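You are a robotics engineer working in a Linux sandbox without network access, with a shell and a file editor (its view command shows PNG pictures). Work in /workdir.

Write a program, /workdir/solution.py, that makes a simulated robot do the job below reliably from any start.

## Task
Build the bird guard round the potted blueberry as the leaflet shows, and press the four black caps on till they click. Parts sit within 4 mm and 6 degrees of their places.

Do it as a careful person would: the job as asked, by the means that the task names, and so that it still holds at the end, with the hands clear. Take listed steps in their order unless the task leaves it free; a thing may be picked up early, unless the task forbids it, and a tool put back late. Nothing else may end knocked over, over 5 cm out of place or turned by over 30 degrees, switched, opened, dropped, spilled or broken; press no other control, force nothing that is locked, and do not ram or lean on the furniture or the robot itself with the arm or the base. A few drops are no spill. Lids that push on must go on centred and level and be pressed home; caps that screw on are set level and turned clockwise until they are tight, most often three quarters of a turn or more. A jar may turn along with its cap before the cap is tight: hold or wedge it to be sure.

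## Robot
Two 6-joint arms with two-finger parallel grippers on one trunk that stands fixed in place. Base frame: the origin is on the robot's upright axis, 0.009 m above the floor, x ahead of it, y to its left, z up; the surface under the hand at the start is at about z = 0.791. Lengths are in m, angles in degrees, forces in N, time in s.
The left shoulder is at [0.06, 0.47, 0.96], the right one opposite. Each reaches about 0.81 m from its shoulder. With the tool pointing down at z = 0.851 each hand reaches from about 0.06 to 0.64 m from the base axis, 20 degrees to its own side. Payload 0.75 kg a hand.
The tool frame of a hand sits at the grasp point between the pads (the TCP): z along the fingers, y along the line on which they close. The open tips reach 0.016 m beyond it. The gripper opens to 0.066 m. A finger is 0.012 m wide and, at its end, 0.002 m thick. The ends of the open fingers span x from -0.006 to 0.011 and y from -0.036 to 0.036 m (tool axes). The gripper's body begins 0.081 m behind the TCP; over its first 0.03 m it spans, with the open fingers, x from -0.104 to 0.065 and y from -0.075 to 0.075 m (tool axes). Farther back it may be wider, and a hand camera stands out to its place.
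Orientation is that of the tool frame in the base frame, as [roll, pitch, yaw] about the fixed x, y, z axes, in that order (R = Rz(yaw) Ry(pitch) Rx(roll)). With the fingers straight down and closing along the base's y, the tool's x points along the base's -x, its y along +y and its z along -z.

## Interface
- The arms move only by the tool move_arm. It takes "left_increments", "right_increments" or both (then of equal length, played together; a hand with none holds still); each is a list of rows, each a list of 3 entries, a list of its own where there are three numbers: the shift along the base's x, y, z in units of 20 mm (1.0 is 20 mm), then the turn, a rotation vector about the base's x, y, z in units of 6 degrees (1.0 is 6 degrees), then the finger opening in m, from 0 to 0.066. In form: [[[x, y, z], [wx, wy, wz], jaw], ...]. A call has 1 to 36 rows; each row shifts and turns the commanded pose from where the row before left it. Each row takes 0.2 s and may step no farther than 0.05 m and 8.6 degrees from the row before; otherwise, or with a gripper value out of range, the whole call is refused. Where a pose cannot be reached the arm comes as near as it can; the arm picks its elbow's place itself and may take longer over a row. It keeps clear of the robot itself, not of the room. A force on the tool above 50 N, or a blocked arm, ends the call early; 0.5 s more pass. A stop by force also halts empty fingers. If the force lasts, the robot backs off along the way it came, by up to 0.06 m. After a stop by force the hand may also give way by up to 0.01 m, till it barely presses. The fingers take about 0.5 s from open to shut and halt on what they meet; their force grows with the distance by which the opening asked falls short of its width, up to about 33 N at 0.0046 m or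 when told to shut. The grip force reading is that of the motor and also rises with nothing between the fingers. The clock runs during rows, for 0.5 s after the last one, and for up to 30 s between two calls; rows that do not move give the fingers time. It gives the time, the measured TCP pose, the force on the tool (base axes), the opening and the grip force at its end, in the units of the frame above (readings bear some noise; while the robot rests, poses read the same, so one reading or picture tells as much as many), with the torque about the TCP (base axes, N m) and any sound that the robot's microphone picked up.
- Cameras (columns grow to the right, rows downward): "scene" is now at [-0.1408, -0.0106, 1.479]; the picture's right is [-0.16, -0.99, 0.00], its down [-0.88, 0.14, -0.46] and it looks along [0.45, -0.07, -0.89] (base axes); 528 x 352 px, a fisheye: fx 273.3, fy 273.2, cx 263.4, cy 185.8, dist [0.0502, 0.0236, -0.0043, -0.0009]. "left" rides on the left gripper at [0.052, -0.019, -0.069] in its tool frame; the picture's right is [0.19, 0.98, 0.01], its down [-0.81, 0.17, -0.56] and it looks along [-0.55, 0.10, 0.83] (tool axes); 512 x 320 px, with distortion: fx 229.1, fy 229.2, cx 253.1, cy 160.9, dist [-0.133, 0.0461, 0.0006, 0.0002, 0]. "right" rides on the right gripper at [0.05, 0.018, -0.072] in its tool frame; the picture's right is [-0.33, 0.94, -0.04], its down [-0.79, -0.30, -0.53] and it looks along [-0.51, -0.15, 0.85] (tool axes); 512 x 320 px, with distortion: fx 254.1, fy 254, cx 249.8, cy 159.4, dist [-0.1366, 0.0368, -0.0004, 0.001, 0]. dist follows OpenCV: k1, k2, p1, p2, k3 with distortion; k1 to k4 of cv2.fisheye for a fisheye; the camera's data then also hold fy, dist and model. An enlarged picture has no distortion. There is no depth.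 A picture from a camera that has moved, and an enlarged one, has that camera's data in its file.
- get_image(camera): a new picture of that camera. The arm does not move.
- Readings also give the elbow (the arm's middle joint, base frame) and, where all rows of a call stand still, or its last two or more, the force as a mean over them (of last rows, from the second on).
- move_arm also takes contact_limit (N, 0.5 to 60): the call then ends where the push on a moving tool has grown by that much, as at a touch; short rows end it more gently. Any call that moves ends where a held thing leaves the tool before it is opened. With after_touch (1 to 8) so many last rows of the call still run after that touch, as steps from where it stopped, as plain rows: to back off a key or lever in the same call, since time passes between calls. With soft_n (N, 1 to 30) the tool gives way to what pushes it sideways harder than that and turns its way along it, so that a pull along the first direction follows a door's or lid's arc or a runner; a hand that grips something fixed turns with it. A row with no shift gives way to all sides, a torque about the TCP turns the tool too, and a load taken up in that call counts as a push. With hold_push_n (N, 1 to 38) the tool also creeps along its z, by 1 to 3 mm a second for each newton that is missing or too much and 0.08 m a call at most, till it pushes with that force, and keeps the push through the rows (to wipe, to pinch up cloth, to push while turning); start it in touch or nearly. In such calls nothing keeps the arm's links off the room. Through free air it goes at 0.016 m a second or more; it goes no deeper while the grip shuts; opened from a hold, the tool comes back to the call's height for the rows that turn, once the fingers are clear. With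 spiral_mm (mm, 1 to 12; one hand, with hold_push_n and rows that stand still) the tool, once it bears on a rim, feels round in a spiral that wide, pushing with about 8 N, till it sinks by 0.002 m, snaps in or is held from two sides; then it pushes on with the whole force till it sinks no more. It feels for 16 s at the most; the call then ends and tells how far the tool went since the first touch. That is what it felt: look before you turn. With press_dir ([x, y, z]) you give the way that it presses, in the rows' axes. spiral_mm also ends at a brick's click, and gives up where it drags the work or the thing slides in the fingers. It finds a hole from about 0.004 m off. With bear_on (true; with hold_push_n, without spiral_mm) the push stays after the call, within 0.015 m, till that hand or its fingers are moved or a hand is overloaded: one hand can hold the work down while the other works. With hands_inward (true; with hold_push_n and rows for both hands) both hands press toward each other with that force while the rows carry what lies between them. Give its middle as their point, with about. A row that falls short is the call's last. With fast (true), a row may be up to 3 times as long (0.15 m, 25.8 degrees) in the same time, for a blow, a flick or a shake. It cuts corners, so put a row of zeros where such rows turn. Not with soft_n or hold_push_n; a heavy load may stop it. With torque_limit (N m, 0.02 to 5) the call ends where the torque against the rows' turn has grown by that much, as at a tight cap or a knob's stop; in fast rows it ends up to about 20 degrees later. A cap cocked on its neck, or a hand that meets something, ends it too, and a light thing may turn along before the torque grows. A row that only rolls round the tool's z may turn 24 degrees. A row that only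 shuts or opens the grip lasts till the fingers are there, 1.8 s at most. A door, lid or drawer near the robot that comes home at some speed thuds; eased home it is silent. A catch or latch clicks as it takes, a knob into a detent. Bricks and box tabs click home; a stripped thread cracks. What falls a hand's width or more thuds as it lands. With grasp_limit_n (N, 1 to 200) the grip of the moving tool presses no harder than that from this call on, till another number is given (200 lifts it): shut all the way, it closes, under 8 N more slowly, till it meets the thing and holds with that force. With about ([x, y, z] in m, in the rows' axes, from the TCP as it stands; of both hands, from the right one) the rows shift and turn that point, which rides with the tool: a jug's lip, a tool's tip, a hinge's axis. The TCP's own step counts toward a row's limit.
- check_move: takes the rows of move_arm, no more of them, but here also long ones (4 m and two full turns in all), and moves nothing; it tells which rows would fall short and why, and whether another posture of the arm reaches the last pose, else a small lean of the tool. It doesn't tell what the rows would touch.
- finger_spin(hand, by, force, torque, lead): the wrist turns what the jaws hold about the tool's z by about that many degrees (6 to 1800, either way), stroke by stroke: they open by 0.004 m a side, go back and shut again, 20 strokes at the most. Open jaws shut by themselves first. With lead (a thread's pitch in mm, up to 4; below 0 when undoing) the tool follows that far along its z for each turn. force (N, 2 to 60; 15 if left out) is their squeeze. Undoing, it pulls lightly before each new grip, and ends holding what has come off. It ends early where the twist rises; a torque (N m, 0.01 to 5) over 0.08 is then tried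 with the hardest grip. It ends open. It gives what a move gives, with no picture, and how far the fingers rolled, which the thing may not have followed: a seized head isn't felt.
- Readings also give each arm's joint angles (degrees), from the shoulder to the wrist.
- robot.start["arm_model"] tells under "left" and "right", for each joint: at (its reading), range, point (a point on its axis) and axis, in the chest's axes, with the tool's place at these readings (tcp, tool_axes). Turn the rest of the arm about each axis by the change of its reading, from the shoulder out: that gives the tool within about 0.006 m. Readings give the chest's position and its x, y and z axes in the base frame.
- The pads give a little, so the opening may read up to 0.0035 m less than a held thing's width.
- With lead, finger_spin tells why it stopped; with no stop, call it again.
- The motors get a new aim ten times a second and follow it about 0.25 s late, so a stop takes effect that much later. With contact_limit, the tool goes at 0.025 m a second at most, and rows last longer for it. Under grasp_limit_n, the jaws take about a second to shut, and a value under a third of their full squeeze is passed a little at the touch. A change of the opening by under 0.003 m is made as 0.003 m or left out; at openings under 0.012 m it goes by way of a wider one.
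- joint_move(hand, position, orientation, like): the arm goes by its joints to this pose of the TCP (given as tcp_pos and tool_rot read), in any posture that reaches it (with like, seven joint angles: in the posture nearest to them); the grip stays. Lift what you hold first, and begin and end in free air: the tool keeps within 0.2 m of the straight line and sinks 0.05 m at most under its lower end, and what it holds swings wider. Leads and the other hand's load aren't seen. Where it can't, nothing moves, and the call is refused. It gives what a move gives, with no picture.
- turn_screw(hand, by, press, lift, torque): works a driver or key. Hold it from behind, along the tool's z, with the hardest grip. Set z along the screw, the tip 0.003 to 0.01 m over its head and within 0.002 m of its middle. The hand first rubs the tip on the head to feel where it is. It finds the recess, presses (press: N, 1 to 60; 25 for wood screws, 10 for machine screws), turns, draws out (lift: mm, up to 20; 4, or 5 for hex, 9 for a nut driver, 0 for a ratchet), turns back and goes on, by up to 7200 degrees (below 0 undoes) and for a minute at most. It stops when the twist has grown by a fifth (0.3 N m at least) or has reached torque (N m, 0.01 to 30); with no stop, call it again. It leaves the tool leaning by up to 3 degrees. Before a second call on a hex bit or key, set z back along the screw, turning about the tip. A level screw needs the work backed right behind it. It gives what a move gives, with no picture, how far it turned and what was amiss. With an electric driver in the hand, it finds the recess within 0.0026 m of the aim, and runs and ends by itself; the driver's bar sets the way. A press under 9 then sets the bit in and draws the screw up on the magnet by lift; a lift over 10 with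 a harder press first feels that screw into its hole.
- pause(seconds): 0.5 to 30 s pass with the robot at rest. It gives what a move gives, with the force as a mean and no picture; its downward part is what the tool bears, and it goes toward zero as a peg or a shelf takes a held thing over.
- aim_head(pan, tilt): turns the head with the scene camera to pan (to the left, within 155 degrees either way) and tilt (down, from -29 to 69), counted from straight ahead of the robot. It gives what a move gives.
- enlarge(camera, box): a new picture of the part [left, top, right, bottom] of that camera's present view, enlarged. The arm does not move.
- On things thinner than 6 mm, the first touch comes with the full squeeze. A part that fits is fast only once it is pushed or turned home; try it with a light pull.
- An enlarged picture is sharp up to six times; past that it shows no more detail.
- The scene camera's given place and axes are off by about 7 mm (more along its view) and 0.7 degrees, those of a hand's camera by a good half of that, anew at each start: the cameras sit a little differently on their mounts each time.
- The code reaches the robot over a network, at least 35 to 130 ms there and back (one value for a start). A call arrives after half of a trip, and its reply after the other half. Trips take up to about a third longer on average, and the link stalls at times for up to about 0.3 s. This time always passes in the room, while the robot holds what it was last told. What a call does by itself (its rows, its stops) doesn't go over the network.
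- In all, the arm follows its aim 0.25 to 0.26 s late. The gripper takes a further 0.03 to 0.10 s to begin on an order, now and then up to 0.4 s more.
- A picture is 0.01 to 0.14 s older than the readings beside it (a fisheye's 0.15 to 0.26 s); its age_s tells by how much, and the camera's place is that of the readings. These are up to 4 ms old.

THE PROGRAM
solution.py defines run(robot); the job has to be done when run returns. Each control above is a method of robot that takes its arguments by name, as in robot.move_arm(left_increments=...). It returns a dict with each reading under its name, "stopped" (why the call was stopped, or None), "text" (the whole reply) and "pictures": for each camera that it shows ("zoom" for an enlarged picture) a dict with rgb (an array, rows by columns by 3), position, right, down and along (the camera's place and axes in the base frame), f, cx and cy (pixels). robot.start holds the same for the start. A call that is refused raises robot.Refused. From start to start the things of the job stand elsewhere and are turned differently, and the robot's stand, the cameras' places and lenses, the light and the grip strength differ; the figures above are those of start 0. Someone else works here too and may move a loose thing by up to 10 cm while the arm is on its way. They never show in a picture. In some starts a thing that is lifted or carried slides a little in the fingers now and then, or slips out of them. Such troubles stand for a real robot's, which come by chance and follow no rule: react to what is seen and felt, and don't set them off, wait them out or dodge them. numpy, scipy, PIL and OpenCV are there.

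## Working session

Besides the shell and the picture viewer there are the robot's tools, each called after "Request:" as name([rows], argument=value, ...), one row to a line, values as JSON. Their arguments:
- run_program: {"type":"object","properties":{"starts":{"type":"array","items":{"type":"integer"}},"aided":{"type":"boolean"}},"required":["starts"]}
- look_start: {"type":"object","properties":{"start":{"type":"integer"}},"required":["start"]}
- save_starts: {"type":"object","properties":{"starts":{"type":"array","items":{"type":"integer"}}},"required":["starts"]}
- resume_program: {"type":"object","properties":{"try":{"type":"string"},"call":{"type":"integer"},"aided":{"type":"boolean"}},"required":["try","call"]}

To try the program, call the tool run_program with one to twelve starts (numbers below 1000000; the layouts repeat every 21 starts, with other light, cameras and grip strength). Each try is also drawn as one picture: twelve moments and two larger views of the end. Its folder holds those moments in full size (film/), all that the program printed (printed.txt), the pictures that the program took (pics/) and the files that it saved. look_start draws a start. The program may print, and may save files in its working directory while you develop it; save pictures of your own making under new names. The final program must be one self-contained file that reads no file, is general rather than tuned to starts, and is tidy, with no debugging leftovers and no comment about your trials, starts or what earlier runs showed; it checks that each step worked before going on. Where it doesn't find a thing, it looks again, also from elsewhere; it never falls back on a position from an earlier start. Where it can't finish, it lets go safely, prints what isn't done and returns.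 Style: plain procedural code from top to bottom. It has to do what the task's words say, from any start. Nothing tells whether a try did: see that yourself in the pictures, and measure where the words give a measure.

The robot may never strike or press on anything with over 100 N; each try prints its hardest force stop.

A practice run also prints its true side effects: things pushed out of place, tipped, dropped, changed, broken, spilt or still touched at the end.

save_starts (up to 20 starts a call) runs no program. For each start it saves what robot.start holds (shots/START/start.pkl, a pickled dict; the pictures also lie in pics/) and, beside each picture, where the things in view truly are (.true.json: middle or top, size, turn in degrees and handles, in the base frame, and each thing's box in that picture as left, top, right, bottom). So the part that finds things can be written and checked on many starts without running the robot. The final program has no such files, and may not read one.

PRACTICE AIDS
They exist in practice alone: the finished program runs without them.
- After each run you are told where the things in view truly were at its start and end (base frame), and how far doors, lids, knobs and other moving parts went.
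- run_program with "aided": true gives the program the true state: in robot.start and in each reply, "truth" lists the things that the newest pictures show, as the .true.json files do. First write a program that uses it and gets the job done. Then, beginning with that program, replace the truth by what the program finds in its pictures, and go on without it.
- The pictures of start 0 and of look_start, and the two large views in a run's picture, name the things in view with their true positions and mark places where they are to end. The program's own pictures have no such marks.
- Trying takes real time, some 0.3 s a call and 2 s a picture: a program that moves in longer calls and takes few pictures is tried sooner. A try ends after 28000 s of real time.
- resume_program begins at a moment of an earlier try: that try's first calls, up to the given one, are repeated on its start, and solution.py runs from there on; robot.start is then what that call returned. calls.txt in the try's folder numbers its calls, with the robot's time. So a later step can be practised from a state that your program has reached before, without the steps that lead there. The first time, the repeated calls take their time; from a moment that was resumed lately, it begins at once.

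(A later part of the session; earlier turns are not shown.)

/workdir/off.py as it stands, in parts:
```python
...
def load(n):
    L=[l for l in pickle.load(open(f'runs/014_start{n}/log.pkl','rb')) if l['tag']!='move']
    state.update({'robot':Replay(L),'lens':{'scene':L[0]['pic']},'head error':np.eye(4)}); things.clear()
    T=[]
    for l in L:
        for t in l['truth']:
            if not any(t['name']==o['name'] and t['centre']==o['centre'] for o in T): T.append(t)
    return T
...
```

```bash
cd /workdir; cat src/a_geometry.py; cat off.py; cat cl.py
```

```text
"""Build the bird guard round the potted blueberry.

The parts are found by matching the edges of their known shapes to the pictures. The guard's base
serves as a gauge for the errors of the arms and cameras. Then each part is fetched, measured in the
hand, seated and checked, in the leaflet's order.

Lengths are in m, joint angles in degrees, and a pose is a 4 x 4 matrix in the robot's base frame.
"""
from contextlib import suppress

import cv2
import numpy as np
from scipy.optimize import least_squares
from scipy.spatial import ConvexHull
from scipy.spatial.transform import Rotation

X, Y, Z = 0, 1, 2
SIDE = {'left': 1, 'right': -1}
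OTHER = {'left': 'right', 'right': 'left'}

state = {}   # the robot, its latest readings and what is known of the room
arms = {}    # per hand: its commanded pose, its calibration and the part that it holds
shapes = {}  # per kind of thing: its edges and convex solids
things = []  # all that stands in the work space, each with its kind and pose
chance = np.random.default_rng(0)


class Setback(Exception):
    """A step did not work."""


# ---------------------------------------------------------------- geometry

def unit(v):
    return v / (np.linalg.norm(v, axis=-1, keepdims=True) + 1e-12)


def shift(x=0.0, y=0.0, z=0.0):
    T = np.zeros(np.broadcast(x, y, z).shape + (4, 4)) + np.eye(4)
    T[..., X, 3], T[..., Y, 3], T[..., Z, 3] = x, y, z
    return T


def turn(axis, degrees):
    a = np.radians(degrees)
    i, j = (axis + 1) % 3, (axis + 2) % 3
    T = np.zeros(np.shape(a) + (4, 4)) + np.eye(4)
    T[..., i, i] = T[..., j, j] = np.cos(a)
    T[..., j, i] = np.sin(a)
    T[..., i, j] = -np.sin(a)
    return T


def inv(T):
    return np.linalg.inv(T)


def apply(T, points):
    return np.asarray(points) @ T[:3, :3].T + T[:3, 3]


def nudge(T, step):
    """T shifted by step[:3] and turned about its own origin by the rotation vector step[3:]."""
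    U = T.copy()
    U[:3, 3] += step[:3]
    U[:3, :3] = cv2.Rodrigues(np.array(step[3:6], float))[0] @ T[:3, :3]
    return U


def between(A, B):
    """The step that nudges A onto B."""
    return np.r_[B[:3, 3] - A[:3, 3], Rotation.from_matrix(B[:3, :3] @ A[:3, :3].T).as_rotvec()]


def heading(v):
    return np.degrees(np.arctan2(v[Y], v[X]))


def lean(T):
    return np.degrees(np.arccos(np.clip(T[..., Z, Z], -1, 1)))


def upright(T):
    return shift(*T[:3, 3]) @ turn(Z, heading(T[:3, X]))


def grid(*axes):
    return [a.ravel() for a in np.meshgrid(*axes, indexing='ij')]


def span(reach, step):
    n = int(round(reach / step))
    return step * np.arange(-n, n + 1)


# ---------------------------------------------------------------- arm kinematics

UPPER_ARM, ELBOW_OFFSET, FOREARM, HAND = 0.3, 0.06, 0.3, 0.1997


def shoulder(hand):
    return np.array([0.06, 0.47 * SIDE[hand], 0.96])


def links(hand, q):
    """The frames of the upper arm, forearm, wrist and tool."""
    s = -SIDE[hand]
    q = np.transpose(q)
    upper = arms[hand]['shoulder'] @ turn(Z, s * q[0]) @ turn(Y, q[1])
    fore = upper @ shift(ELBOW_OFFSET, 0, UPPER_ARM) @ turn(Y, q[2] - 90)
    wrist = fore @ shift(FOREARM) @ turn(X, s * q[3]) @ turn(Y, q[4])
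    return upper, fore, wrist, wrist @ turn(X, s * q[5]) @ shift(HAND) @ turn(Y, 90)


def forward(hand, q):
    return links(hand, q)[3]


def inverse(hand, T):
    """Joint angles for tool poses, with the elbow up and the wrist bent down."""
    s = -SIDE[hand]
    T = inv(arms[hand]['shoulder']) @ T
    w = T[..., :3, 3] - HAND * T[..., :3, Z]
    a, b = np.hypot(ELBOW_OFFSET, UPPER_ARM), FOREARM
    d = np.clip(np.linalg.norm(w, axis=-1), 0.02, a + b - 1e-6)
    kink = np.degrees(np.arctan2(ELBOW_OFFSET, UPPER_ARM))
    bearing = np.degrees(np.arctan2(w[..., Y], w[..., X]))
    rise = np.arctan2(w[..., Z], np.hypot(w[..., X], w[..., Y]))
    q2 = 90 - kink - np.degrees(rise + np.arccos((a * a + d * d - b * b) / (2 * a * d)))
    q3 = 180 + kink - np.degrees(np.arccos((a * a + b * b - d * d) / (2 * a * b)))
    M = turn(Y, 90 - q2 - q3) @ turn(Z, -bearing) @ T @ turn(Y, -90)
    q4 = np.degrees(np.arctan2(M[..., 1, 0], -M[..., 2, 0]))
    q5 = np.degrees(np.arccos(np.clip(M[..., 0, 0], -1, 1)))
    q6 = np.degrees(np.arctan2(M[..., 0, 1], M[..., 0, 2]))
    return np.stack([s * bearing, q2, q3, s * q4, q5, s * q6], -1)


def strain(q):
    """0 for an easy posture, about 4 close to a limit or a singularity, infinite beyond."""
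    low, easy_low = np.array([[-100, -80, 24, -165, 13, -165], [-90, -60, 58, -120, 32, -135]])
    high, easy_high = np.array([[120, 68, 160, 165, 119, 167], [100, 58, 140, 120, 103, 135]])
    excess = np.maximum(0, np.maximum((easy_low - q) / (easy_low - low), (q - easy_high) / (high - easy_high)))
    return np.where(excess.max(-1) > 1.15, np.inf, (excess ** 2 + 3 * np.minimum(excess, 1.05) ** 8).sum(-1))


def joint_axes(hand, q):
    """For each joint a point on its axis, and that axis."""
    s = -SIDE[hand]
    upper, fore, wrist, _ = links(hand, q)
    points = np.array([T[:3, 3] for T in (upper, upper, fore, wrist, wrist, wrist)])
    return points, np.array([[0, 0, s], upper[:3, Y], fore[:3, Y], s * fore[:3, X], wrist[:3, Y], s * wrist[:3, X]])


def gravity_torques(hand, q):
    upper, fore, _, tool = links(hand, q)
    points, axes = joint_axes(hand, q)
    torques = np.zeros(6)
    for joints, mass, centre in ((2, 0.8, apply(upper, [0.02, 0, 0.2])), (3, 0.73, apply(fore, [0.19, 0, 0])),
                                 (6, 0.72, apply(tool, [-0.02, 0, -0.105]))):
        lever = centre - points[:joints]
        torques[:joints] += 9.81 * mass * (lever[:, X] * axes[:joints, Y] - lever[:, Y] * axes[:joints, X])
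    return torques
"offline harness"
import glob,pickle,time,sys,os
for f in sorted(glob.glob('/workdir/src/[a-z]_*.py')): exec(compile(open(f).read(),f,'exec'))
state.update({'in vain':[],'searches':0,'keep high':False});np.set_printoptions(precision=2,suppress=True,linewidth=170)
class Replay:
    def __init__(s,L): s.L=L;s.i=0
    def enlarge(s,camera,box):
        u=(box[0]+box[2])/2;v=(box[1]+box[3])/2
        return {'pictures':{'zoom':s.L[1+int(round((u-160)/102))+3*(v>180)]['pic']}}
def load(n):
    L=[l for l in pickle.load(open(f'runs/014_start{n}/log.pkl','rb')) if l['tag']!='move']
    state.update({'robot':Replay(L),'lens':{'scene':L[0]['pic']},'head error':np.eye(4)}); things.clear()
    T=[]
    for l in L:
        for t in l['truth']:
            if not any(t['name']==o['name'] and t['centre']==o['centre'] for o in T): T.append(t)
    return T
def tile(ims,cols):
    W=max(i.shape[1] for i in ims);rows=[]
    for r in range(0,len(ims),cols):
        row=np.zeros((max(i.shape[0] for i in ims[r:r+cols]),W*cols,3),np.uint8)
        for k,i in enumerate(ims[r:r+cols]): row[:i.shape[0],k*W:k*W+i.shape[1]]=i
        rows.append(row)
    return np.vstack(rows)
def bgr(v): return np.clip(v['image'][...,::-1]-20,0,255).astype(np.uint8)
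NS=[0,2,3,7,13,16,18,33]
def overlay(v,ths,blockers=(),sc=1,im=None,gain=1.3):
    if im is None: im=cv2.resize((255*(bgr(v)/255.)**(1/gain)).astype(np.uint8),None,fx=sc,fy=sc,interpolation=cv2.INTER_CUBIC)
    for t in ths:
        if not len(shapes[t['kind']]['edges']): continue
        p,n,i=draw_edges(v,t['pose'],outline(v,t['kind'],t['pose'],[b for b in blockers if b is not t]));p,n=p[i],n[i]
        if not len(p): continue
        o,w=nearest_edges(v,p,n,2)
        for a,oo,ww in zip(p,o,w): cv2.circle(im,tuple(np.round(((a+.5)*sc-.5)*8).astype(int).tolist()),7,(0,255,255) if ww>0 and abs(oo)<1 else (0,0,255),-1,cv2.LINE_AA,3)
    return im
NAME={'base':'guard base','post':'grooved post','panel':'mesh panel','roof':'mesh roof','saucer':'little saucer','plant':'potted blueberry','scarer':'bird scarer','cap':'post cap'}
def fake_arms(n=4):
    s=pickle.load(open(f'shots/{n}/start.pkl','rb'))
    for hand in SIDE:
        mount=inv(read_pose(s,hand))@given_pose(s['pictures'][hand])
        arms[hand]={'shoulder':shift(*shoulder(hand)),'offsets':np.zeros(6),'flex':np.zeros(6),'given mount':mount,'mount':mount,'jaw':OPEN,'held':None,'q':REST.copy(),'width':OPEN}
    draw_robot()
exec(open('truth.py').read().replace('def things','def tthings').replace(' things(m)',' tthings(m)'))
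def world(n):
    "things from the truth of layout n"
    c,z,yaw,k,R,T=frame(n);draw_kit(k/1000);state['board height']=z
    B=shift(*c,z)@turn(Z,yaw);state['board']={'kind':'board','pose':B@shift(-mm(37.5))}
    things[:]=[{'kind':'base','pose':B,'fitted':True},state['board']]
    state['room'] = [{'kind': 'stand', 'pose': np.eye(4)}, {'kind': 'bench', 'pose': state['board']['pose']}]
    for kind in HOLDERS:
        for x,y in HOLDERS[kind]: things.append({'kind':kind,'pose':state['board']['pose']@shift(mm(x),mm(y))})
    for kind in('saucer','plant','roof','cap'):
        seen=[]
        for t in T:
            if t['name']==NAME[kind] and not any(np.linalg.norm(np.subtract(t['centre'],s)[:2])<.012 for s in seen) and len(seen)<COUNT.get(kind,1):
                seen.append(t['centre']);p=np.array(t['centre']);P=shift(p[0],p[1],floor_height(p))
                things.append({'kind':kind,'pose':P@(LYING[chance.integers(24)] if kind=='cap' else turn(Z,yaw))})
def gs(T): return 't%.0f h%.0f'%(180-lean(T),heading(T[:3,2]))
def ck(run,n,c):
    (s,a,t),lens,step,args=pickle.load(open(f'runs/{run}_start{n}/ck/{c}.pkl','rb'))
    state.update(s,lens=lens);arms.update({h:dict({'slipped':False},**x) for h,x in a.items()});things[:]=t;draw_robot();draw_kit(state['scale']);return args
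LEV=pickle.load(open('/workdir/lev.pkl','rb'))
def dump(path):
    (s,a,t),vs,part,T=pickle.load(open(path,'rb'))
    state.update(s);arms.update({h:dict({'slipped':False},**x) for h,x in a.items()});things[:]=t;draw_robot();draw_kit(state['scale'])
    M,P=LEV.get(path.split('runs/')[1].split('/')[0],(np.eye(4),state['board']['pose']));state['board']['pose']=P
    for v in vs:
        if v['camera']=='scene': v['eye']=M@v['eye']
        if 'white' in v and int(path.split('runs/')[1][:3])<=20: v['white']=np.float32(.6*v['white']+.4*v['white'].mean())
    return [dict({'white':state.get('white'),'play':np.repeat([0.0006, 0.003], 3)*(v['camera']!='scene'),**v},image=cv2.imdecode(v['image'],1).astype(np.float32)+20) for v in vs],part,T
def md(d): return np.r_[d[:3] * 1000, np.degrees(d[3:])].round(1)
def floor_height(p): return float(height_at(relief(),np.array(p)))
def crop(v,t,r=32,sc=2):
    p=np.clip(project(v,middle_of(t)).astype(int),r,np.array(v['image'].shape[1::-1])-r);w={k:v[k] for k in('camera','f','eye')}
    w.update(image=v['image'][p[1]-r:p[1]+r,p[0]-r:p[0]+r],centre=v['centre']-p+r);return overlay(w,[t],things,sc,gain=1.6)
def label(im,s): cv2.putText(im,s,(1,11),0,.38,(255,255,0),1,cv2.LINE_AA);return im
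LYING=shift(z=.0125)@lying([83],15)@shift(z=-.0165)
import pickle,sys,glob,numpy as np
np.set_printoptions(precision=1,suppress=True,linewidth=200)
run,n,h,a,b=sys.argv[1:6]
c=pickle.load(open(glob.glob(f'runs/{run}_start{n}/calls.pkl')[0],'rb'))
last=None
for k,cmd,r in c:
    if int(a)<=k<=int(b):
        p=np.array(r[h+'_tcp_pos'])*1000; q=np.delete(r[h+'_joint angles'],2)
        print(k,'t%.1f'%r['t'],p if last is None else p-last,'w%.1f'%(r[h+'_gripper_width']*1000),'cmd-q',cmd[h]-q,'F',np.round(r[h+'_wrist_force']),r.get('heard',''))
        last=p
```

```bash
cd /workdir; ls runs/025_start83/ck | sort -n | tr '\n' ' '; python3 - <<'EOF'
import pickle,numpy as np
np.set_printoptions(precision=1,suppress=True,linewidth=200)
c=pickle.load(open('runs/025_start83/calls.pkl','rb'))
for k,cmd,r in c:
    if 300<=k<=316:
        print(k,'t%.1f'%r['t'],*[ (h,np.delete(r[h+'_joint angles'],2),np.round(np.array(r[h+'_tcp_pos'])*1000)) for h in('left','right')])
        if k==314: print(r['text'][:900])
EOF
sed -n 312,316p runs/025_start83/calls.txt | cut -c1-900
```

```text
71.pkl 82.pkl 102.pkl 111.pkl 128.pkl 135.pkl 153.pkl 167.pkl 191.pkl 214.pkl 236.pkl 256.pkl 278.pkl 287.pkl 306.pkl 343.pkl 369.pkl 378.pkl 398.pkl 422.pkl 440.pkl 462.pkl 483.pkl 492.pkl 510.pkl 518.pkl 542.pkl 548.pkl 560.pkl 583.pkl 590.pkl 619.pkl 635.pkl 642.pkl 649.pkl 667.pkl 674.pkl 688.pkl 300 t441.7 ('left', array([ 44.4,  46.5,  51.9,  50.2,  54.7, -69.4]), array([440., -77., 959.])) ('right', array([   6.8,    1.6,  124.4,   67. ,   55.3, -112. ]), array([ 404., -276.,  964.]))
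301 t443.1 ('left', array([ 44.4,  46.5,  52. ,  50.2,  54.7, -69.5]), array([440., -77., 958.])) ('right', array([   6.8,    1.6,  124.4,   67. ,   55.3, -112. ]), array([ 404., -276.,  964.]))
302 t445.2 ('left', array([ 40.9,  38.7,  60.6,  52.1,  56.6, -73.3]), array([444., -37., 990.])) ('right', array([   6.8,    1.6,  124.4,   67. ,   55.3, -112. ]), array([ 404., -276.,  964.]))
307 t464.8 ('left', array([ 40.1,  38.6,  61. ,  52. ,  57. , -72.9]), array([449., -30., 987.])) ('right', array([ 32.4,  41.3,  63.6,  69.8,  49.1, -88.3]), array([529.,  -4., 984.]))
310 t467.2 ('left', array([ 40.5,  38.5,  61. ,  52.1,  57. , -73.2]), array([445., -33., 988.])) ('right', array([ 33. ,  41.6,  64.5,  72.1,  47.2, -92.2]), array([529.,   1., 980.]))
311 t469.4 ('left', array([ 40.5,  38.3,  61. ,  52.1,  57.1, -73.3]), array([445., -33., 991.])) ('right', array([ 33.8,  44. ,  61.3,  74.5,  46. , -93. ]), array([535.,  15., 982.]))
312 t471.7 ('left', array([ 40.6,  38.3,  61. ,  52.1,  57.1, -73.1]), array([444., -34., 992.])) ('right', array([ 33.9,  43.8,  61.6,  74.5,  45.8, -93.1]), array([534.,  14., 982.]))
313 t473.9 ('left', array([ 40.5,  38.3,  61. ,  52. ,  57.2, -73.4]), array([444., -33., 991.])) ('right', array([ 33.9,  43.7,  61.8,  74.9,  45.5, -93.4]), array([535.,  15., 982.]))
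314 t476.2 ('left', array([ 40.6,  38.3,  60.9,  51.9,  57.3, -73. ]), array([444., -33., 991.])) ('right', array([ 34. ,  43.9,  61.5,  74.3,  45.5, -92.9]), array([534.,  16., 981.]))
t: 476.2
left_tcp_pos: [0.4435, -0.033, 0.9912]
left_tool_rot: [-176.1, 53.2, 88.5]
left_wrist_force: [-6.7, 4.8, -2.2]
left_moment: [-0.12, -0.09, 0.2]
left_gripper_width: 0.0403
left_gripper_force: 0.0
left_joint angles: [40.6, 38.3, 0.0, 60.9, 51.9, 57.3, -73.0]
left_elbow: [0.236, 0.319, 1.159]
right_tcp_pos: [0.5345, 0.0156, 0.9807]
right_tool_rot: [-174.1, 68.1, -91.9]
right_wrist_force: [-1.0, -0.1, -1.3]
right_moment: [0.08, -0.04, -0.25]
right_gripper_width: 0.0167
right_gripper_force: 0.1
right_joint angles: [34.0, 43.9, 0.0, 61.5, 74.3, 45.5, -92.9]
right_elbow: [0.2678, -0.33, 1.1351]
right joints allow a turn about the tool's z of: [260.0, -80.0]
chest position: [0.0001, -0.0, 0.96]
chest axes: [[1.0, 0.0002, 0.0], [-0.0002, 1.0, 0.0001], [0.0, -0.0001, 1.0]]
head pan, tilt: [-0.1, 44.9]
stops so far: 1, the hardest at 50 N
stopped in row 8 (right hand): the force on the too
315 t483.5 ('left', array([ -2.8, -42.2,  94.8,  -0.1, 100.1,   1.4]), array([ 232.,  478., 1227.])) ('right', array([ 34. ,  43.9,  61.5,  74.3,  45.5, -92.9]), array([534.,  15., 981.]))
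316 t489.6 ('left', array([ -2.8, -42.2,  94.8,  -0.1, 100.2,   1.4]), array([ 232.,  478., 1227.])) ('right', array([  0.8, -40. ,  87.6,  -0.5, 103.5,  -1.9]), array([ 231., -469., 1255.]))
312 471.7 s move_arm
313 473.9 s move_arm
314 476.2 s move_arm
315 483.5 s move_arm
316 489.6 s move_arm
```

```bash
cd /workdir; cat src/g_skills.py
```

```text
# ---------------------------------------------------------------- measuring on the way

# How a part may sit in its seat: mm sideways and upward, degrees of tilt and yaw.
PLAY = {'saucer': (3, 2, 3, 0), 'plant': (2, 2, 2, 0), 'post': (0.5, 6, 0.4, 1), 'panel': (0.5, 10, 0.3, 0.3),
        'roof': (1.5, 3, 1.5, 1), 'scarer': (1, 4, 3, 0)}


def likest(kind, pose, wanted):
    """Of the poses that the part's symmetry makes the same, the one nearest to that wanted."""
    M = inv(pose) @ wanted
    angle, fold = heading([M[X, X] + M[Y, Y], M[Y, X] - M[X, Y]]), FOLD.get(kind, 0.01)
    return pose @ turn(Z, fold * round(angle / fold))


def slippage(hand):
    """Typical steps of the part between the fingers."""
    rock = 0.008 if arms[hand]['held']['kind'] in ('post', 'panel') else 0.02
    return np.diag([0.003, 0.001, 0.003, rock, 0.07, rock]) @ np.kron(np.eye(2), tool_pose(hand)[:3, :3].T)


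def hold(hand, part):
    arms[hand].update(held=part, grip=inv(part['pose']) @ tool_pose(hand))


def squared(part, tool):
    """The part's pose, with the faces of a post or panel laid flat between the pads."""
    if part['kind'] not in ('post', 'panel'):
        return part['pose']
    M = inv(tool) @ part['pose']
    normal = M[:3, np.abs(M[Y, :2]).argmax()]
    M = nudge(np.eye(4), [0, 0, 0, *np.cross(normal, [0, normal[Y], 0])]) @ M
    return tool @ shift(y=-M[Y, 3]) @ M


def match_held(hand, views):
    """The best match for a held part; if that is poor, it may have turned far in the fingers."""
    part, tool = arms[hand]['held'], tool_pose(hand)
    kind, hiding, guess = part['kind'], blockers(part), squared(part, tool)
    guesses = guess @ turn(Z, span(16, 8) if kind == 'scarer' else [0])
    pose, score = best_match(views, kind, guesses, slippage(hand), hiding, tool[:3, 3])
    if score < SURE[kind] + 0.1:
        swing, skew = grid(span(45, 15), span(30, 30) if kind == 'cap' else [0])
        guesses = tool @ turn(Z, skew) @ turn(Y, swing) @ inv(tool) @ guess
        freedom = slippage(hand) * np.c_[[2, 2, 2, 4, 2, 4]]
        turned, better = best_match(views, kind, guesses, freedom, hiding, tool[:3, 3])
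        if better > score + 0.06:
            return turned, better
    return pose, score


def match_loose(part, views):
    """The best match for a part that is left to itself.

    A cap may have rolled, a panel's foot may stand beside its holder, and anything else may be cocked."""
    kind, hiding = part['kind'], blockers(part)
    pose, score = match_standing(views, kind, part['pose'], hiding)
    others = []
    if kind == 'cap':
        others = [cap_near(view, middle_of(part), 0.021, hiding)[0] for view in views]
    elif kind == 'panel':
        others = pose @ shift(z=mm(PANEL_TOP)) @ turn(Y, [-5, 5]) @ shift(z=-mm(PANEL_TOP))
    for other, better in (match_standing(views, kind, guess, hiding) for guess in others):
        if better > score + 0.03 * (kind == 'panel'):
            pose, score = other, better
    if kind not in ('base', 'cap'):
        cocked, better = best_match(views, kind, [part['pose']], leeway(4, 4, 3, 3), hiding)
        points = body(dict(part, pose=cocked))
        floor = np.minimum(height_at(relief(), points), state['board height'])
        if better > score + 0.06 and np.all(points[:, Z] > floor - 0.003):
            return cocked, better
    return pose, score


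def match(part, views, freedom=None):
    """Bring a part's pose up to date, whether it is held, loose, or left with just that freedom."""
    kind, hand = part['kind'], holder(part)
    if hand:
        pose, score = match_held(hand, views)
    elif freedom is None:
        pose, score = match_loose(part, views)
    else:
        pose, score = best_match(views, kind, [part['pose']], freedom, blockers(part))
    part['lost'] = score < SURE[kind] - 0.05
    if part['lost']:
        raise Setback(f'the {kind} is not seen where it should be')
    part['pose'] = likest(kind, pose, part['pose'])
    if hand:
        hold(hand, part)


def bearer(kind, seat):
    """The part of the guard on which a part sits."""
    under = [t for t in guard() if t['kind'] == {'cap': 'post', 'scarer': 'roof'}.get(kind, 'base')]
    return min(under, key=lambda t: np.linalg.norm((t['pose'] - things[0]['pose'] @ seat)[:2, 3]))


def place(kind, seat):
    """Where a seat is now."""
    pose, under = things[0]['pose'] @ seat, bearer(kind, seat)
    if under is not things[0]:
        pose[:2, 3] = apply(under['pose'], [0, 0, pose[Z, 3] - under['pose'][Z, 3]])[:2]
    return pose


def on_board(pose):
    return shift(z=state['board height'] - pose[Z, 3]) @ upright(pose)


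def follow_guard(views, *along):
    """Follow the guard if it has been pushed a little; say whether its base was seen well."""
    base = things[0]
    pose, score = best_match(views, 'base', [base['pose']], leeway(0.7, 0, 0, 0.3), blockers(base))
    pushed, better = best_match(views, 'base', [base['pose']], leeway(5, 0, 0, 1.5), blockers(base))
    if better > score + 0.12:
        pose, score = pushed, better
    if score > SURE['base']:
        move_group([*guard(), *along], pose)
    return score > SURE['base']


def measure(part, seat):
    """Measure a part and the guard in the same pictures; give the step from the part to its seat."""
    kind, hand, under = part['kind'], holder(part), bearer(part['kind'], seat)
    mouth = apply(place(kind, seat), mm(block((-25, 25), (-25, 25), (DEPTH[kind] - 35, DEPTH[kind]))))
    views, whole = look(np.vstack([body(part), mouth])), look(body(things[0]), ['scene'])
    follow_guard(whole, *[part] * (not hand))
    own = [part], slippage(hand) if hand else leeway(*PLAY[kind])
    match(part, views, own[1])
    fit(views + whole, [(guard(), leeway(1, 0.1, 0, 0.3)), own], blockers(), (6, 4, 3, 2))
    if under is not things[0]:
        top = {'kind': 'pin' if kind == 'cap' else 'roof', 'pose': under['pose']}
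        hiding = blockers(under) + [top]
        top['pose'], score = best_match(views, top['kind'], [top['pose']], leeway(1.5, 0, 0, 0), hiding[:-1])
        if score > 0.35:
            fit(views, [([top], leeway(1, 0, 0, 0)), own], hiding)
            under['pose'] = top['pose']
    if hand:
        hold(hand, part)
    return between(part['pose'], likest(kind, place(kind, seat), part['pose']))


def is_home(part, seat):
    miss = measure(part, seat)
    return np.linalg.norm(miss[:3]) < 0.0035 and np.linalg.norm(miss[3:]) < np.radians(4.5)


def sits(part, seat):
    """Check whether a part that was left at this seat is home in it, and if so count it to the guard.

    In doubt, look again with the arms out of the head's way."""
    kind, left_at = part['kind'], part['pose']
    with suppress(Setback):
        part['fitted'] = part.get('clicked') if kind == 'cap' else is_home(part, seat)
    if not part.get('fitted') and kind != 'cap':
        part['pose'] = left_at
        for hand in SIDE:
            rest(hand)
        watch('left' if (left_at - things[0]['pose'])[Y, 3] > 0 else 'right', part)
        part['fitted'] = is_home(part, seat)
    if part['fitted'] and kind in ('post', 'panel'):
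        part['pose'] = place(kind, seat)
    return part['fitted']


def watch(hand, part, tilts=(40, 52, 64, 76)):
    """Put the idle hand's camera where it sees the part's lower end, from another side than the head does."""
    target, standing = part['pose'][:3, 3], without(things, part) + arm_things(OTHER[hand])
    obstacles = barrier(surroundings() + arm_things(OTHER[hand]))
    marks = apply(part['pose'], shapes[part['kind']]['edges'][::3, :3])
    weights = np.exp((target[Z] - marks[:, Z]) / 0.08)
    head_ray = unit(target - camera_pose('scene')[:3, 3])

    def merit(q):
        eye = forward(hand, q) @ arms[hand]['mount']
        seen = ~hidden(eye[:3, 3], marks, standing + arm_things(hand, q, OPEN))
        shown = len(lens_pixels(hand, eye, marks)) / len(marks) * len(lens_pixels(hand, eye, [target - [0, 0, 0.04]]))
        ray = target - eye[:3, 3]
        return shown * weights[seen].sum() / weights.sum() * np.linalg.norm(np.cross(unit(ray), head_ray)) \
            - np.linalg.norm(ray) - 0.15 * (q is not arms[hand]['q'])

    aim = (target + middle_of(part)) / 2
    choice = viewpoints(hand, aim, heading(target - shoulder(hand)) + span(60, 15), tilts, (0.24, 0.3, 0.38))
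    for q in sorted([arms[hand]['q'], *choice], key=merit, reverse=True):
        if gap(cloud(arm_things(hand, q, OPEN)), obstacles, 0.05) > 0.035:
            if q is not arms[hand]['q']:
                travel(hand, q, OPEN)
            return


def search(kind):
    """Look for a part with the hands' cameras, first where the head's view is blocked.

    A tall part could be anywhere in the hands' way, so then they keep above the whole kit."""
    whole, spots = overview(), bench_spots(0.02).reshape(-1, 3) + [0, 0, 0.005]
    obstacles = barrier(surroundings())
    spots = spots[[gap(spot[None], obstacles) > 0 for spot in spots]]
    open_to_head = framed(whole, spots) & ~hidden(whole['eye'][:3, 3], spots, blockers())
    doubt = np.where(open_to_head, 1, 6)
    near = np.linalg.norm(spots[:, None] - spots, axis=2) < 0.11
    state['keep high'] = kind != 'cap'
    while doubt.sum() > 0.1 * len(spots) and not loose(kind):
        best = (near @ doubt).argmax()
        patch, hand = {'kind': 'roof', 'pose': shift(*spots[best])}, 'left' if spots[best, Y] > 0 else 'right'
        doubt[near[best]] = 0
        with suppress(Setback):
            watch(hand, patch, (16, 28, 40, 52) if state['keep high'] else (28, 40, 52, 64))
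        for view in look(body(patch), [hand], 0.04):
            shared = spots[open_to_head & framed(view, spots) & ~hidden(view['eye'][:3, 3], spots, blockers())]
            if len(shared):
                ratios = np.divide(*[colours_at(v, project(v, shared)[None]) for v in (view, whole)])
                view['white'] = whole['white'] * np.median(ratios, axis=(0, 1))
                find_parts(view, kind)
    state['keep high'] = False


# ---------------------------------------------------------------- handling

SQUEEZE = {'saucer': 14, 'plant': 8, 'scarer': 5}  # in N; all else takes the hardest grip


def gripped(hand):
    width = mm(WIDTH[arms[hand]['held']['kind']])
    return not arms[hand]['slipped'] and 0.4 * width < arms[hand]['width'] < 1.3 * width + 0.003


def take(hand, part, grip):
    """Close on a part, unless a second look shows that it lies otherwise."""
    kind, planned = part['kind'], part['pose']
    travel(hand, inverse(hand, drawn_back(kind, planned @ grip)), jaw_gap(kind, grip))
    match(part, look(body(part), margin=0.025))
    change = between(planned, part['pose'])
    if not holder(part) and (np.linalg.norm(change[:3]) > 0.008 or np.linalg.norm(change[3:]) > 0.2):
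        return False
    tool = part['pose'] @ grip
    glide(hand, nudge(tool, 0.7 * between(tool, drawn_back(kind, tool))))
    glide(hand, tool)
    settle(hand, tool, 0.001)
    set_jaw(hand, 0, grasp_limit_n=SQUEEZE.get(kind, 200))
    hold(hand, part)
    if not gripped(hand):
        let_go(hand)
        raise Setback(f'the {hand} hand missed the {kind}')
    return True


def let_go(hand):
    kind = arms[hand]['held']['kind']
    arms[hand]['held'] = None
    set_jaw(hand, jaw_gap(kind, arms[hand]['grip']))
    glide(hand, drawn_back(kind, tool_pose(hand)))


def lift(hand, height):
    feel(hand, shift(z=height) @ forward(hand, arms[hand]['aim']), step=0.005)


def move_base():
    """Slide the base a little if the arms then reach round it better. Say whether that is settled."""
    base, goal = things[0], best_stand()
    grip, costs = grips('base')
    grip, costs = (twins('base', np.eye(4))[:, None] @ grip).reshape(-1, 4, 4), np.tile(costs, 4)
    stops = [(base['pose'][None], 0, 0), (goal[None], 0, 0)]
    cost, g, hand = min((*cheapest(hand, base, (grip, costs), stops)[:2], hand) for hand in SIDE)
    if base.get('slid') or cost == np.inf or np.allclose(goal, base['pose']):
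        return True
    if not take(hand, base, grip[g]):
        return False
    base['slid'] = True
    feel(hand, shift(z=0.001) @ goal @ arms[hand]['grip'], step=0.005)
    let_go(hand)
    base['pose'] = on_board(base['pose'])
    if not follow_guard(look(body(base), margin=0.03)):
        raise Setback('the base is not where it was slid')
    return True


def hand_over(hand, meeting, grip):
    part = arms[hand]['held']
    travel(hand, inverse(hand, meeting @ arms[hand]['grip']))
    part['pose'] = part['pose'] @ turn(Z, 180)
    hold(hand, part)
    take(OTHER[hand], part, grip)
    let_go(hand)


def put_down(hand, pose):
    """Set the held part down in this pose; if it has turned in the fingers, as it hangs."""
    arm, part = arms[hand], arms[hand]['held']
    travel(hand, inverse(hand, shift(z=0.02) @ pose @ arm['grip']))
    with suppress(Setback):
        watch(OTHER[hand], part)
        match(part, look(body(part)))
    if np.linalg.norm(between(part['pose'], pose)[3:]) > 0.1:
        pose = shift(z=body(dict(part, pose=pose))[:, Z].min() - body(part)[:, Z].min()) @ part['pose']
    glide(hand, shift(z=0.001) @ pose @ arm['grip'], step=0.004)
    let_go(hand)


def lay_aside(hand):
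    """Set the held part down on the board, whichever way up it is."""
    part = arms[hand]['held']
    hanging = turn(Z, np.arange(0, 360, 15)) @ part['pose']
    poses = np.concatenate([resting(part['kind'], stance, free_spots(part), relief()) for stance in hanging])
    cost, _, poses = cheapest(hand, part, (arms[hand]['grip'][None], np.zeros(1)), [(poses, 0.03, 0)])
    if cost < np.inf:
        put_down(hand, poses[0])


def line_up(hand, seat, offset):
    """Bring the held part to this offset from its seat, as the cameras see them."""
    arm, part, planned = arms[hand], arms[hand]['held'], arms[hand]['grip']
    for _ in range(3):
        measure(part, seat)
        if np.linalg.norm(between(planned, arm['grip'])[3:]) > 0.2:
            raise Setback(f"the {part['kind']} has turned in the fingers")
        goal = place(part['kind'], seat) @ offset
        miss = between(part['pose'], goal)
        near = np.linalg.norm(miss[:2]) + 0.06 * np.linalg.norm(miss[3:]) < 0.005
        tool = shift(z=0 if near else 0.005) @ goal @ arm['grip']
        glide(hand, tool, step=0.005)
        settle(hand, tool, 0.0007, inv(arm['grip'])[:3, 3])
        if near:
            return


def way_in(hand, kind, seat):
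    """The offsets from its seat through which a part is led in.

    Into a tight socket or holder it dips one corner of its foot, slides to the wall, and stands up there."""
    mouth = depth(kind, seat)
    if kind != 'post' and mouth != mm(HOLDER_TOP):
        above, inside = {'saucer': (-14, -25), 'plant': (-4, -22.5), 'panel': (4, -34)}.get(kind, (4, -9))
        return shift(z=mouth + mm([above, inside]))
    toward = np.sign(apply(inv(seat), shoulder(hand))[:2])
    corner = shift(*toward * mm(POST_HALF if kind == 'post' else [WIDTH[kind] / 2, RAIL_HALF]))
    return [shift(*-toward * mm(inset), mouth + mm(height)) @ corner @ turn(Y, tilt * toward[X])
            @ turn(X, -tilt * toward[Y]) @ inv(corner)
            for inset, height, tilt in ((2, 4, 4), (2, -3, 4), (-1.5, -4, 4), (-1, -7, 0), (0, -13, 0))]


def bear_down(hand, point):
    """Push straight down at this point, harder and harder, till something clicks. Say whether it did."""
    arm, clicks = arms[hand], state['clicks']
    joints, axes = joint_axes(hand, arm['q'])
    slack, per_newton = arm['command'], -GIVE * np.cross(axes, point - joints)[:, Z]
    with suppress(Setback):
        for force in (8, 14, 20, 25, 30, 34, 38, 42, 46, 50):
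            send(hand, [slack + f * per_newton for f in (force - 3, force, force)])
            if state['clicks'] > clicks or (tool_pose(hand) - forward(hand, arm['aim']))[Z, 3] < -0.012:
                break
    send(hand, np.linspace(arm['command'], resting_command(hand), 4)[1:])
    return state['clicks'] > clicks


def press_home(hand, cap):
    """Set the corners of the half-shut fingers on a cap's dome and bear down on it."""
    tilt = np.arange(20, 80, 10)
    touches = shift(0.002, 0, mm(30)) @ pointing(tilt) @ shift(-0.011, 0, -0.016)
    cost, g, poses = cheapest(hand, cap, (touches, ((tilt - 60) / 40) ** 2), [(twins('cap', cap['pose']), 0.015, 0)])
    if cost == np.inf:
        raise Setback(f'the {hand} hand cannot get at the top of the cap')
    tool = poses[0] @ touches[g]
    travel(hand, inverse(hand, shift(z=0.015) @ tool), 0.013)
    settle(hand, shift(z=0.005) @ tool, 0.0007)
    feel(hand, tool)
    cap['clicked'] = bear_down(hand, cap['pose'][:3, 3])
    glide(hand, shift(z=0.015) @ tool)


def seat_part(hand, seat, release):
    """Carry the held part over its seat, put it in, and let go at the pose of release."""
    arm, part = arms[hand], arms[hand]['held']
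    kind, release = part['kind'], inv(things[0]['pose']) @ release
    early = release[Z, 3] - seat[Z, 3]
    seat = shift(z=-early) @ release
    way = way_in(hand, kind, place(kind, seat))
    travel(hand, inverse(hand, shift(z=0.008) @ place(kind, seat) @ way[0] @ arm['grip']))
    watch(OTHER[hand], part)
    clicks = state['clicks']
    for scope in (0, 0, 0.0008, 0.0012, 0.0012):
        aside = shift(*chance.normal(0, scope, 2))
        line_up(hand, seat, aside @ way[0])
        feel(hand, *[place(kind, seat) @ aside @ offset @ arm['grip'] for offset in way[1:]], step=0.002)
        miss = measure(part, seat)
        if np.linalg.norm(miss[:2]) < 0.007 and -miss[Z] < way[-1][Z, 3] + 0.005:
            break
        lift(hand, way[0][Z, 3] - way[-1][Z, 3] + 0.008)
    else:
        raise Setback(f'the {kind} does not go into its place')
    if -miss[Z] - early > 0.002:
        lift(hand, miss[Z] + early + 0.001 + tool_pose(hand)[Z, 3] - forward(hand, arm['aim'])[Z, 3])
    part['pose'] = likest(kind, place(kind, seat), part['pose'])
    let_go(hand)
    part['clicked'] = kind == 'cap' and state['clicks'] > clicks
    if kind == 'cap' and not part['clicked']:
        press_home(hand, part)
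```

```bash
cd /workdir; cat src/h_main.py; cat dev.py
```

```text
# ---------------------------------------------------------------- the job

def wake(robot):
    """Take the first readings and raise both arms out of the view."""
    start = robot.start
    state.update({'robot': robot, 'lens': dict(start['pictures']), 'head error': np.eye(4), 'clicks': 0,
                  'board height': 0.81, 'keep high': True, 'in vain': [], 'searches': 0})
    for hand in SIDE:
        mount = inv(read_pose(start, hand)) @ given_pose(start['pictures'][hand])
        arms[hand] = {'shoulder': shift(*shoulder(hand)), 'offsets': np.zeros(6), 'flex': np.zeros(6),
                      'given mount': mount, 'mount': mount, 'jaw': OPEN, 'held': None, 'slipped': False}
    take_readings(start)
    draw_robot()
    draw_kit(0.00102)
    for hand, arm in arms.items():
        arm['command'] = resting_command(hand)
        drawn_in = np.r_[arm['q'][0], REST[1:5], arm['q'][5]]
        drive(hand, np.vstack([np.linspace(a, b, int(stride(hand, a, b) / 0.03) + 2)[1:]
                               for a, b in ((arm['q'], drawn_in), (drawn_in, REST))]))


def candidates(kind, seat):
    """The parts to choose from: one in a hand, else one at the seat, else any that could topple, else all."""
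    if not loose(kind):
        take_stock()
    if not loose(kind):
        search(kind)
    if not loose(kind):
        state['searches'] += 1
        raise Setback(f'no loose {kind} is to be found')
    held = [part for part in loose(kind) if holder(part)]
    there = [part for part in loose(kind) if stands_at(part, place(kind, seat))]
    return held or there or astray(kind) or loose(kind)


def carry_on(parts, seat):
    """Take one of these parts one step nearer to the seat."""
    trip = plan(parts, things[0]['pose'] @ seat)
    hand, part, kind = trip['hand'], trip['part'], trip['part']['kind']
    if not holder(part):
        part['pose'] = trip['poses'][0]
        if take(hand, part, trip['grip']):
            lift(hand, headroom(part, place(kind, seat)))
            if kind != 'cap':
                match(part, look(body(part), margin=0.025))
    elif not gripped(hand):
        raise Setback(f'the {kind} has slipped out of the {hand} hand')
    elif trip['way'] == 'hand over':
        hand_over(hand, trip['poses'][-1], trip['next grip'])
    elif trip['way'] == 'put down':
        put_down(hand, trip['poses'][-1])
    else:
        seat_part(hand, seat, trip['poses'][-1])


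def advance(kind, seat):
    """Say whether a part of this kind sits in the seat; if not, bring one nearer."""
    parts = candidates(kind, seat)
    if not holder(parts[0]) and stands_at(parts[0], place(kind, seat)) and sits(parts[0], seat):
        return True
    carry_on(parts, seat)
    return False


def inspect_panels():
    """Look from the side too, since the head cannot tell whether a panel stands in its holder or leans against it."""
    panels = sorted(loose('panel'), key=lambda part: part['pose'][X, 3])
    for hand, panel in zip(SIDE, panels[1:]):
        with suppress(Setback):
            watch(hand, panel)
    views = look(cloud(panels)) if panels else []
    for panel in panels:
        with suppress(Setback):
            match(panel, views)


def rack_panels():
    """Take a panel that could topple one step nearer to an empty holder; say whether none is left."""
    empty = [pose for pose in holder_poses('panel')
             if not any(in_holder(part, pose) and not holder(part) for part in loose('panel'))]
    if not astray('panel') and not any(map(holder, loose('panel'))):
        return True
    state['seat'] = inv(things[0]['pose']) @ empty[0]
    carry_on(candidates('panel', state['seat']), state['seat'])
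    return False


def take_stock():
    """After a setback, draw both arms back and see afresh where everything is."""
    for hand, arm in arms.items():
        if arm['held'] is things[0]:
            let_go(hand)
            things[0]['pose'] = on_board(things[0]['pose'])
        if arm['held'] and not gripped(hand):
            things[:] = without(things, arm['held'])
            with suppress(Setback):
                let_go(hand)
        with suppress(Setback):
            if arm['held']:
                glide(hand, shift(z=headroom(arm['held'], things[0]['pose'] @ state['seat'])) @ tool_pose(hand))
            else:
                rest(hand)
    view, board = overview(), state['board']
    board['pose'] = best_match([view], 'board', [board['pose']], leeway(2, 0, 0, 0.7), blockers(board))[0]
    if not follow_guard([view]):
        pose, score = find_base(view)
        if score > SURE['base']:
            move_group(guard(), on_board(likest('base', pose, things[0]['pose'])))
            follow_guard([view])
    if not any(arm['held'] for arm in arms.values()):
        survey(view)


def persevere(step, *arguments):
    """Repeat a step till it says that it is done, and take stock after each setback."""
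    for _ in range(20):
        try:
            if step(*arguments):
                return
        except Setback as trouble:
            print(f'Setback: {trouble}.')
            with suppress(Setback):
                take_stock()
    raise Setback('twenty attempts were not enough')


def leave_off():
    """Set down what the hands still hold, and draw them back."""
    for hand, arm in arms.items():
        with suppress(Setback):
            if arm['held']:
                lay_aside(hand)
        with suppress(Setback):
            rest(hand)


def run(robot):
    fitted = 0
    try:
        wake(robot)
        face_board()
        survey(calibrate())
        inspect_panels()
        persevere(rack_panels)
        persevere(move_base)
        for kind, state['seat'] in seats():
            persevere(advance, kind, state['seat'])
            fitted += 1
        print('The bird guard is built, and all four caps have clicked.')
    except (Setback, robot.Refused) as trouble:
        print(f"Stopped, since {trouble}. Not fitted: {', '.join(kind for kind, _ in seats()[fitted:])}.")
    if things:
        leave_off()
# ================================================================ DEV ONLY
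import pickle as _pk, time as _tm, traceback as _tb, os as _os
np.set_printoptions(precision=1, suppress=True, linewidth=200)
_D = {'n': 0, 't': 0, 'truth': [], 'pic': 0, 'calls': [], 'w0': _tm.time()}
_NAME = {'base':'guard base','post':'grooved post','panel':'mesh panel','roof':'mesh roof','saucer':'little saucer','plant':'potted blueberry','scarer':'bird scarer','cap':'post cap'}
def log(*a):
    with open('log.txt', 'a') as f: print('#%d %.0fs' % (_D['n'], _D['t']), *a, file=f)
def md(d): return np.r_[d[:3] * 1000, np.degrees(d[3:])]
class _Robot:
    def __init__(s, r): s.r = r; s.start = r.start; s.Refused = r.Refused
    def __getattr__(s, name):
        def call(**k):
            rep = getattr(s.r, name)(**k); _D['n'] += 1; _D['t'] = rep.get('t', _D['t'])
            if rep.get('truth') and rep.get('pictures'):
                if _D.get('last') not in ('enlarge', 'get_image'): _D['truth'] = []
                _D['truth'] += rep['truth']
            _D['last'] = name
            if name == 'move_arm':
                _D['calls'].append((_D['n'], {h: arms[h].get('command') for h in arms}, {a: b for a, b in rep.items() if a not in ('pictures', 'truth')}))
                odd = [l for l in rep['text'].replace('. ', '\n').split('\n') if any(w in l.lower() for w in ('sound', 'click', 'thud', 'reach', 'micro', 'heard'))]
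                if rep['stopped'] or odd: log('!!', rep['stopped'], odd)
            return rep
        return call
def _overlay(v, ths, blk):
    im = (255 * (np.clip(v['image'][..., ::-1] - 20, 0, 255) / 255.) ** .75).astype(np.uint8).copy()
    for t in ths:
        p, n, i = draw_edges(v, t['pose'], outline(v, t['kind'], t['pose'], without(blk, t))); p, n = p[i], n[i]
        if not len(p): continue
        o, w = nearest_edges(v, p, n, 2)
        for a, oo, ww in zip(p, o, w): cv2.circle(im, tuple(np.round(a * 8).astype(int).tolist()), 7, (0, 255, 255) if ww > 0 and abs(oo) < 1 else (0, 0, 255), -1, cv2.LINE_AA, 3)
    return im
def _save(tag, views, ths, blk):
    if not views: return
    _os.makedirs('o', exist_ok=True)
    ims = [_overlay(v, ths, blk) for v in views]; H = max(i.shape[0] for i in ims)
    cv2.imwrite('o/%04d_%s.jpg' % (_D['n'], tag), np.hstack([np.pad(i, ((0, H - i.shape[0]), (0, 4), (0, 0))) for i in ims]), [1, 90])
def _world(): return ({k: v for k, v in state.items() if k not in ('robot', 'lens')}, arms, things)
def _dump(tag, views, part):
    _os.makedirs('o', exist_ok=True)
    vs = [dict({k: v[k] for k in ('camera', 'f', 'centre', 'eye', 'white') if k in v}, image=cv2.imencode('.jpg', np.clip(v['image'] - 19.5, 0, 255).astype(np.uint8), [1, 97])[1]) for v in views]
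    _pk.dump((_world(), vs, part, _D['truth']), open('o/%04d_%s.pkl' % (_D['n'], tag), 'wb'))
def _err(part):
    c = [u for u in _D['truth'] if u['name'] == _NAME[part['kind']] and 'centre' in u]
    if not c: return ''
    u = min(c, key=lambda u: np.linalg.norm(middle_of(part) - u['centre']))
    return 'err %s lean %.1f/%s' % (1000 * (middle_of(part) - u['centre']), lean(part['pose']), u.get('tilt'))
def ckpt(tag, *args):
    _os.makedirs('ck', exist_ok=True)
    _pk.dump((_world(), {c: dict(l, rgb=np.zeros(l['rgb'].shape[:2] + (0,))) for c, l in state['lens'].items()}, _D.get('step'), args), open('ck/%d.pkl' % _D['n'], 'wb')); log('CKPT', tag, 'wall %.0f cpu %.0f' % (_tm.time() - _D['w0'], _tm.process_time()))
def _wrap(name):
    def deco(g):
        f = globals()[name]; globals()[name] = lambda *a, **k: g(f, *a, **k)
    return deco
@_wrap('best_match')
def _(f, *a, **k):
    r = f(*a, **k); _D['score'] = r[1]; return r
@_wrap('match')
def _(f, part, views, *a):
    P = part['pose']; _D['views'] = views; _dump(part['kind'], views, part)
    try: return f(part, views, *a)
    finally:
        log('match', part['kind'], ''.join(v['camera'][0] for v in views), '%.2f' % _D['score'], md(between(P, part['pose'])), '' if _D.get('meas') else _err(part))
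        _save(part['kind'], views, [part], blockers())
@_wrap('measure')
def _(f, part, seat):
    B = things[0]['pose']; _D['meas'] = 1
    try: r = f(part, seat)
    finally: _D['meas'] = 0
    log('  to seat', md(r), 'base', md(between(B, things[0]['pose']))[[0, 1, 2, 5]], _err(part)); _save(part['kind'], _D['views'], guard() + [part], blockers()); return r
@_wrap('plan')
def _(f, *a):
    p = f(*a); log('plan', p['hand'], p['way'], '%.1f' % p['cost'], 'grip', p['grip'][:3, 3] * 1000, 't%.0f' % (180 - lean(p['grip'])), [inverse(p['hand'], P @ p['grip']).round().astype(int).tolist() for P in p['poses']]); return p
@_wrap('take')
def _(f, hand, part, grip):
    r = f(hand, part, grip); log('took', hand, part['kind'], r, 'width %.1f' % (arms[hand]['width'] * 1000), state['reply'][hand + '_gripper_force'], md(between(grip, arms[hand]['grip'])) if r else ''); return r
@_wrap('persevere')
def _(f, *a):
    _D['step'] = len(guard()) - 1; ckpt('step %d %s' % (_D['step'], a[1:2])); return f(*a)
@_wrap('sits')
def _(f, part, seat):
    n = _D['n']; r = f(part, seat)
    if _D['n'] > n and not r: log('NOT SEATED', part['kind'])
    return r
@_wrap('match_held')
def _(f, *a):
    r = f(*a); _D['score'] = r[1]; return r
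@_wrap('match_loose')
def _(f, *a):
    r = f(*a); _D['score'] = r[1]; return r
@_wrap('seat_part')
def _(f, *a):
    ckpt('seat_part', *a); return f(*a)
@_wrap('survey')
def _(f, view):
    r = f(view); log('survey', *['%s%d' % (t['kind'][:2], 100 * t.get('score', 0)) for t in things if t['kind'] != 'board' and not t.get('fitted')]); _save('survey', [view], things, things); _dump('survey', [view], None); return r
@_wrap('find_parts')
def _(f, view, kind, *a):
    if view['camera'] != 'scene': _dump('search', [view], None)
    r = f(view, kind, *a)
    if view['camera'] != 'scene': log('search', view['camera'], kind, [(1000 * middle_of(t), t['score']) for t in loose(kind)]); _save('search', [view], things, things)
    return r
@_wrap('solve_calibration')
def _(f, s):
    r = f(s); _pk.dump((s, _world()), open('cal.pkl', 'wb'))
    res = np.array([md(between(r[0], forward(h, q + reading_error(h, q)) @ arms[h]['mount'] @ shift(*(r[1] - 1) * T[:3, 3]) @ T)) for h, q, T in s])
    log('calibration n', len(s), 'k %.4f' % (r[1] * state['scale'] * 1000), 'rms*10', res.std(0) * 10, r[0][:3, 3] * 1000, *[arms[h]['offsets'] for h in SIDE]); return r
def _guarded(f, *a):
    try: return f(*a)
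    except Setback as e:
        log('SETBACK', e, [fr.name for fr in _tb.extract_tb(e.__traceback__) if fr.name not in ('_', '<lambda>')][1:]); _D['bad'] = _D.get('bad', 0) + 1
        if _D['bad'] > _D.get('patience', 8): raise RuntimeError('too many')
        raise
for _name in ('advance', 'rack_panels', 'move_base'): _wrap(_name)(_guarded)
@_wrap('bear_down')
def _(f, hand, point):
    ckpt('bear_down', hand, point); _D['press'] = tool_pose(hand), hand
    try: return f(hand, point)
    finally: _D['press'] = None
@_wrap('send')
def _(f, hand, *a, **k):
    try: return f(hand, *a, **k)
    finally:
        if _D.get('press'): log('  press', md(between(_D['press'][0], tool_pose(hand))), state['reply'][hand + '_wrist_force'], state['clicks'])
def restore(robot, path):
    (s, a, t), lens, _D['step'], args = _pk.load(open(path, 'rb'))
    state.update({'keep high': False}); state.update(s, robot=robot, lens=lens); arms.update({h: dict({'slipped': False}, **x) for h, x in a.items()}); things[:] = t; draw_robot(); draw_kit(state['scale']); _D['n'] = int(path.split('/')[-1][:-4])
    return args
def steps(first=0, last=99):
    for i, (kind, seat) in enumerate(seats()):
        if first <= i <= last:
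            state['seat'] = seat; persevere(advance, kind, seat)
    leave_off(); ckpt('end')
_run = run
def run(robot):
    try: experiment(_Robot(robot))
    except Exception as e:
        log(_tb.format_exc()); print('FAILED', repr(e))
    _pk.dump(_D['calls'], open('calls.pkl', 'wb'))
```

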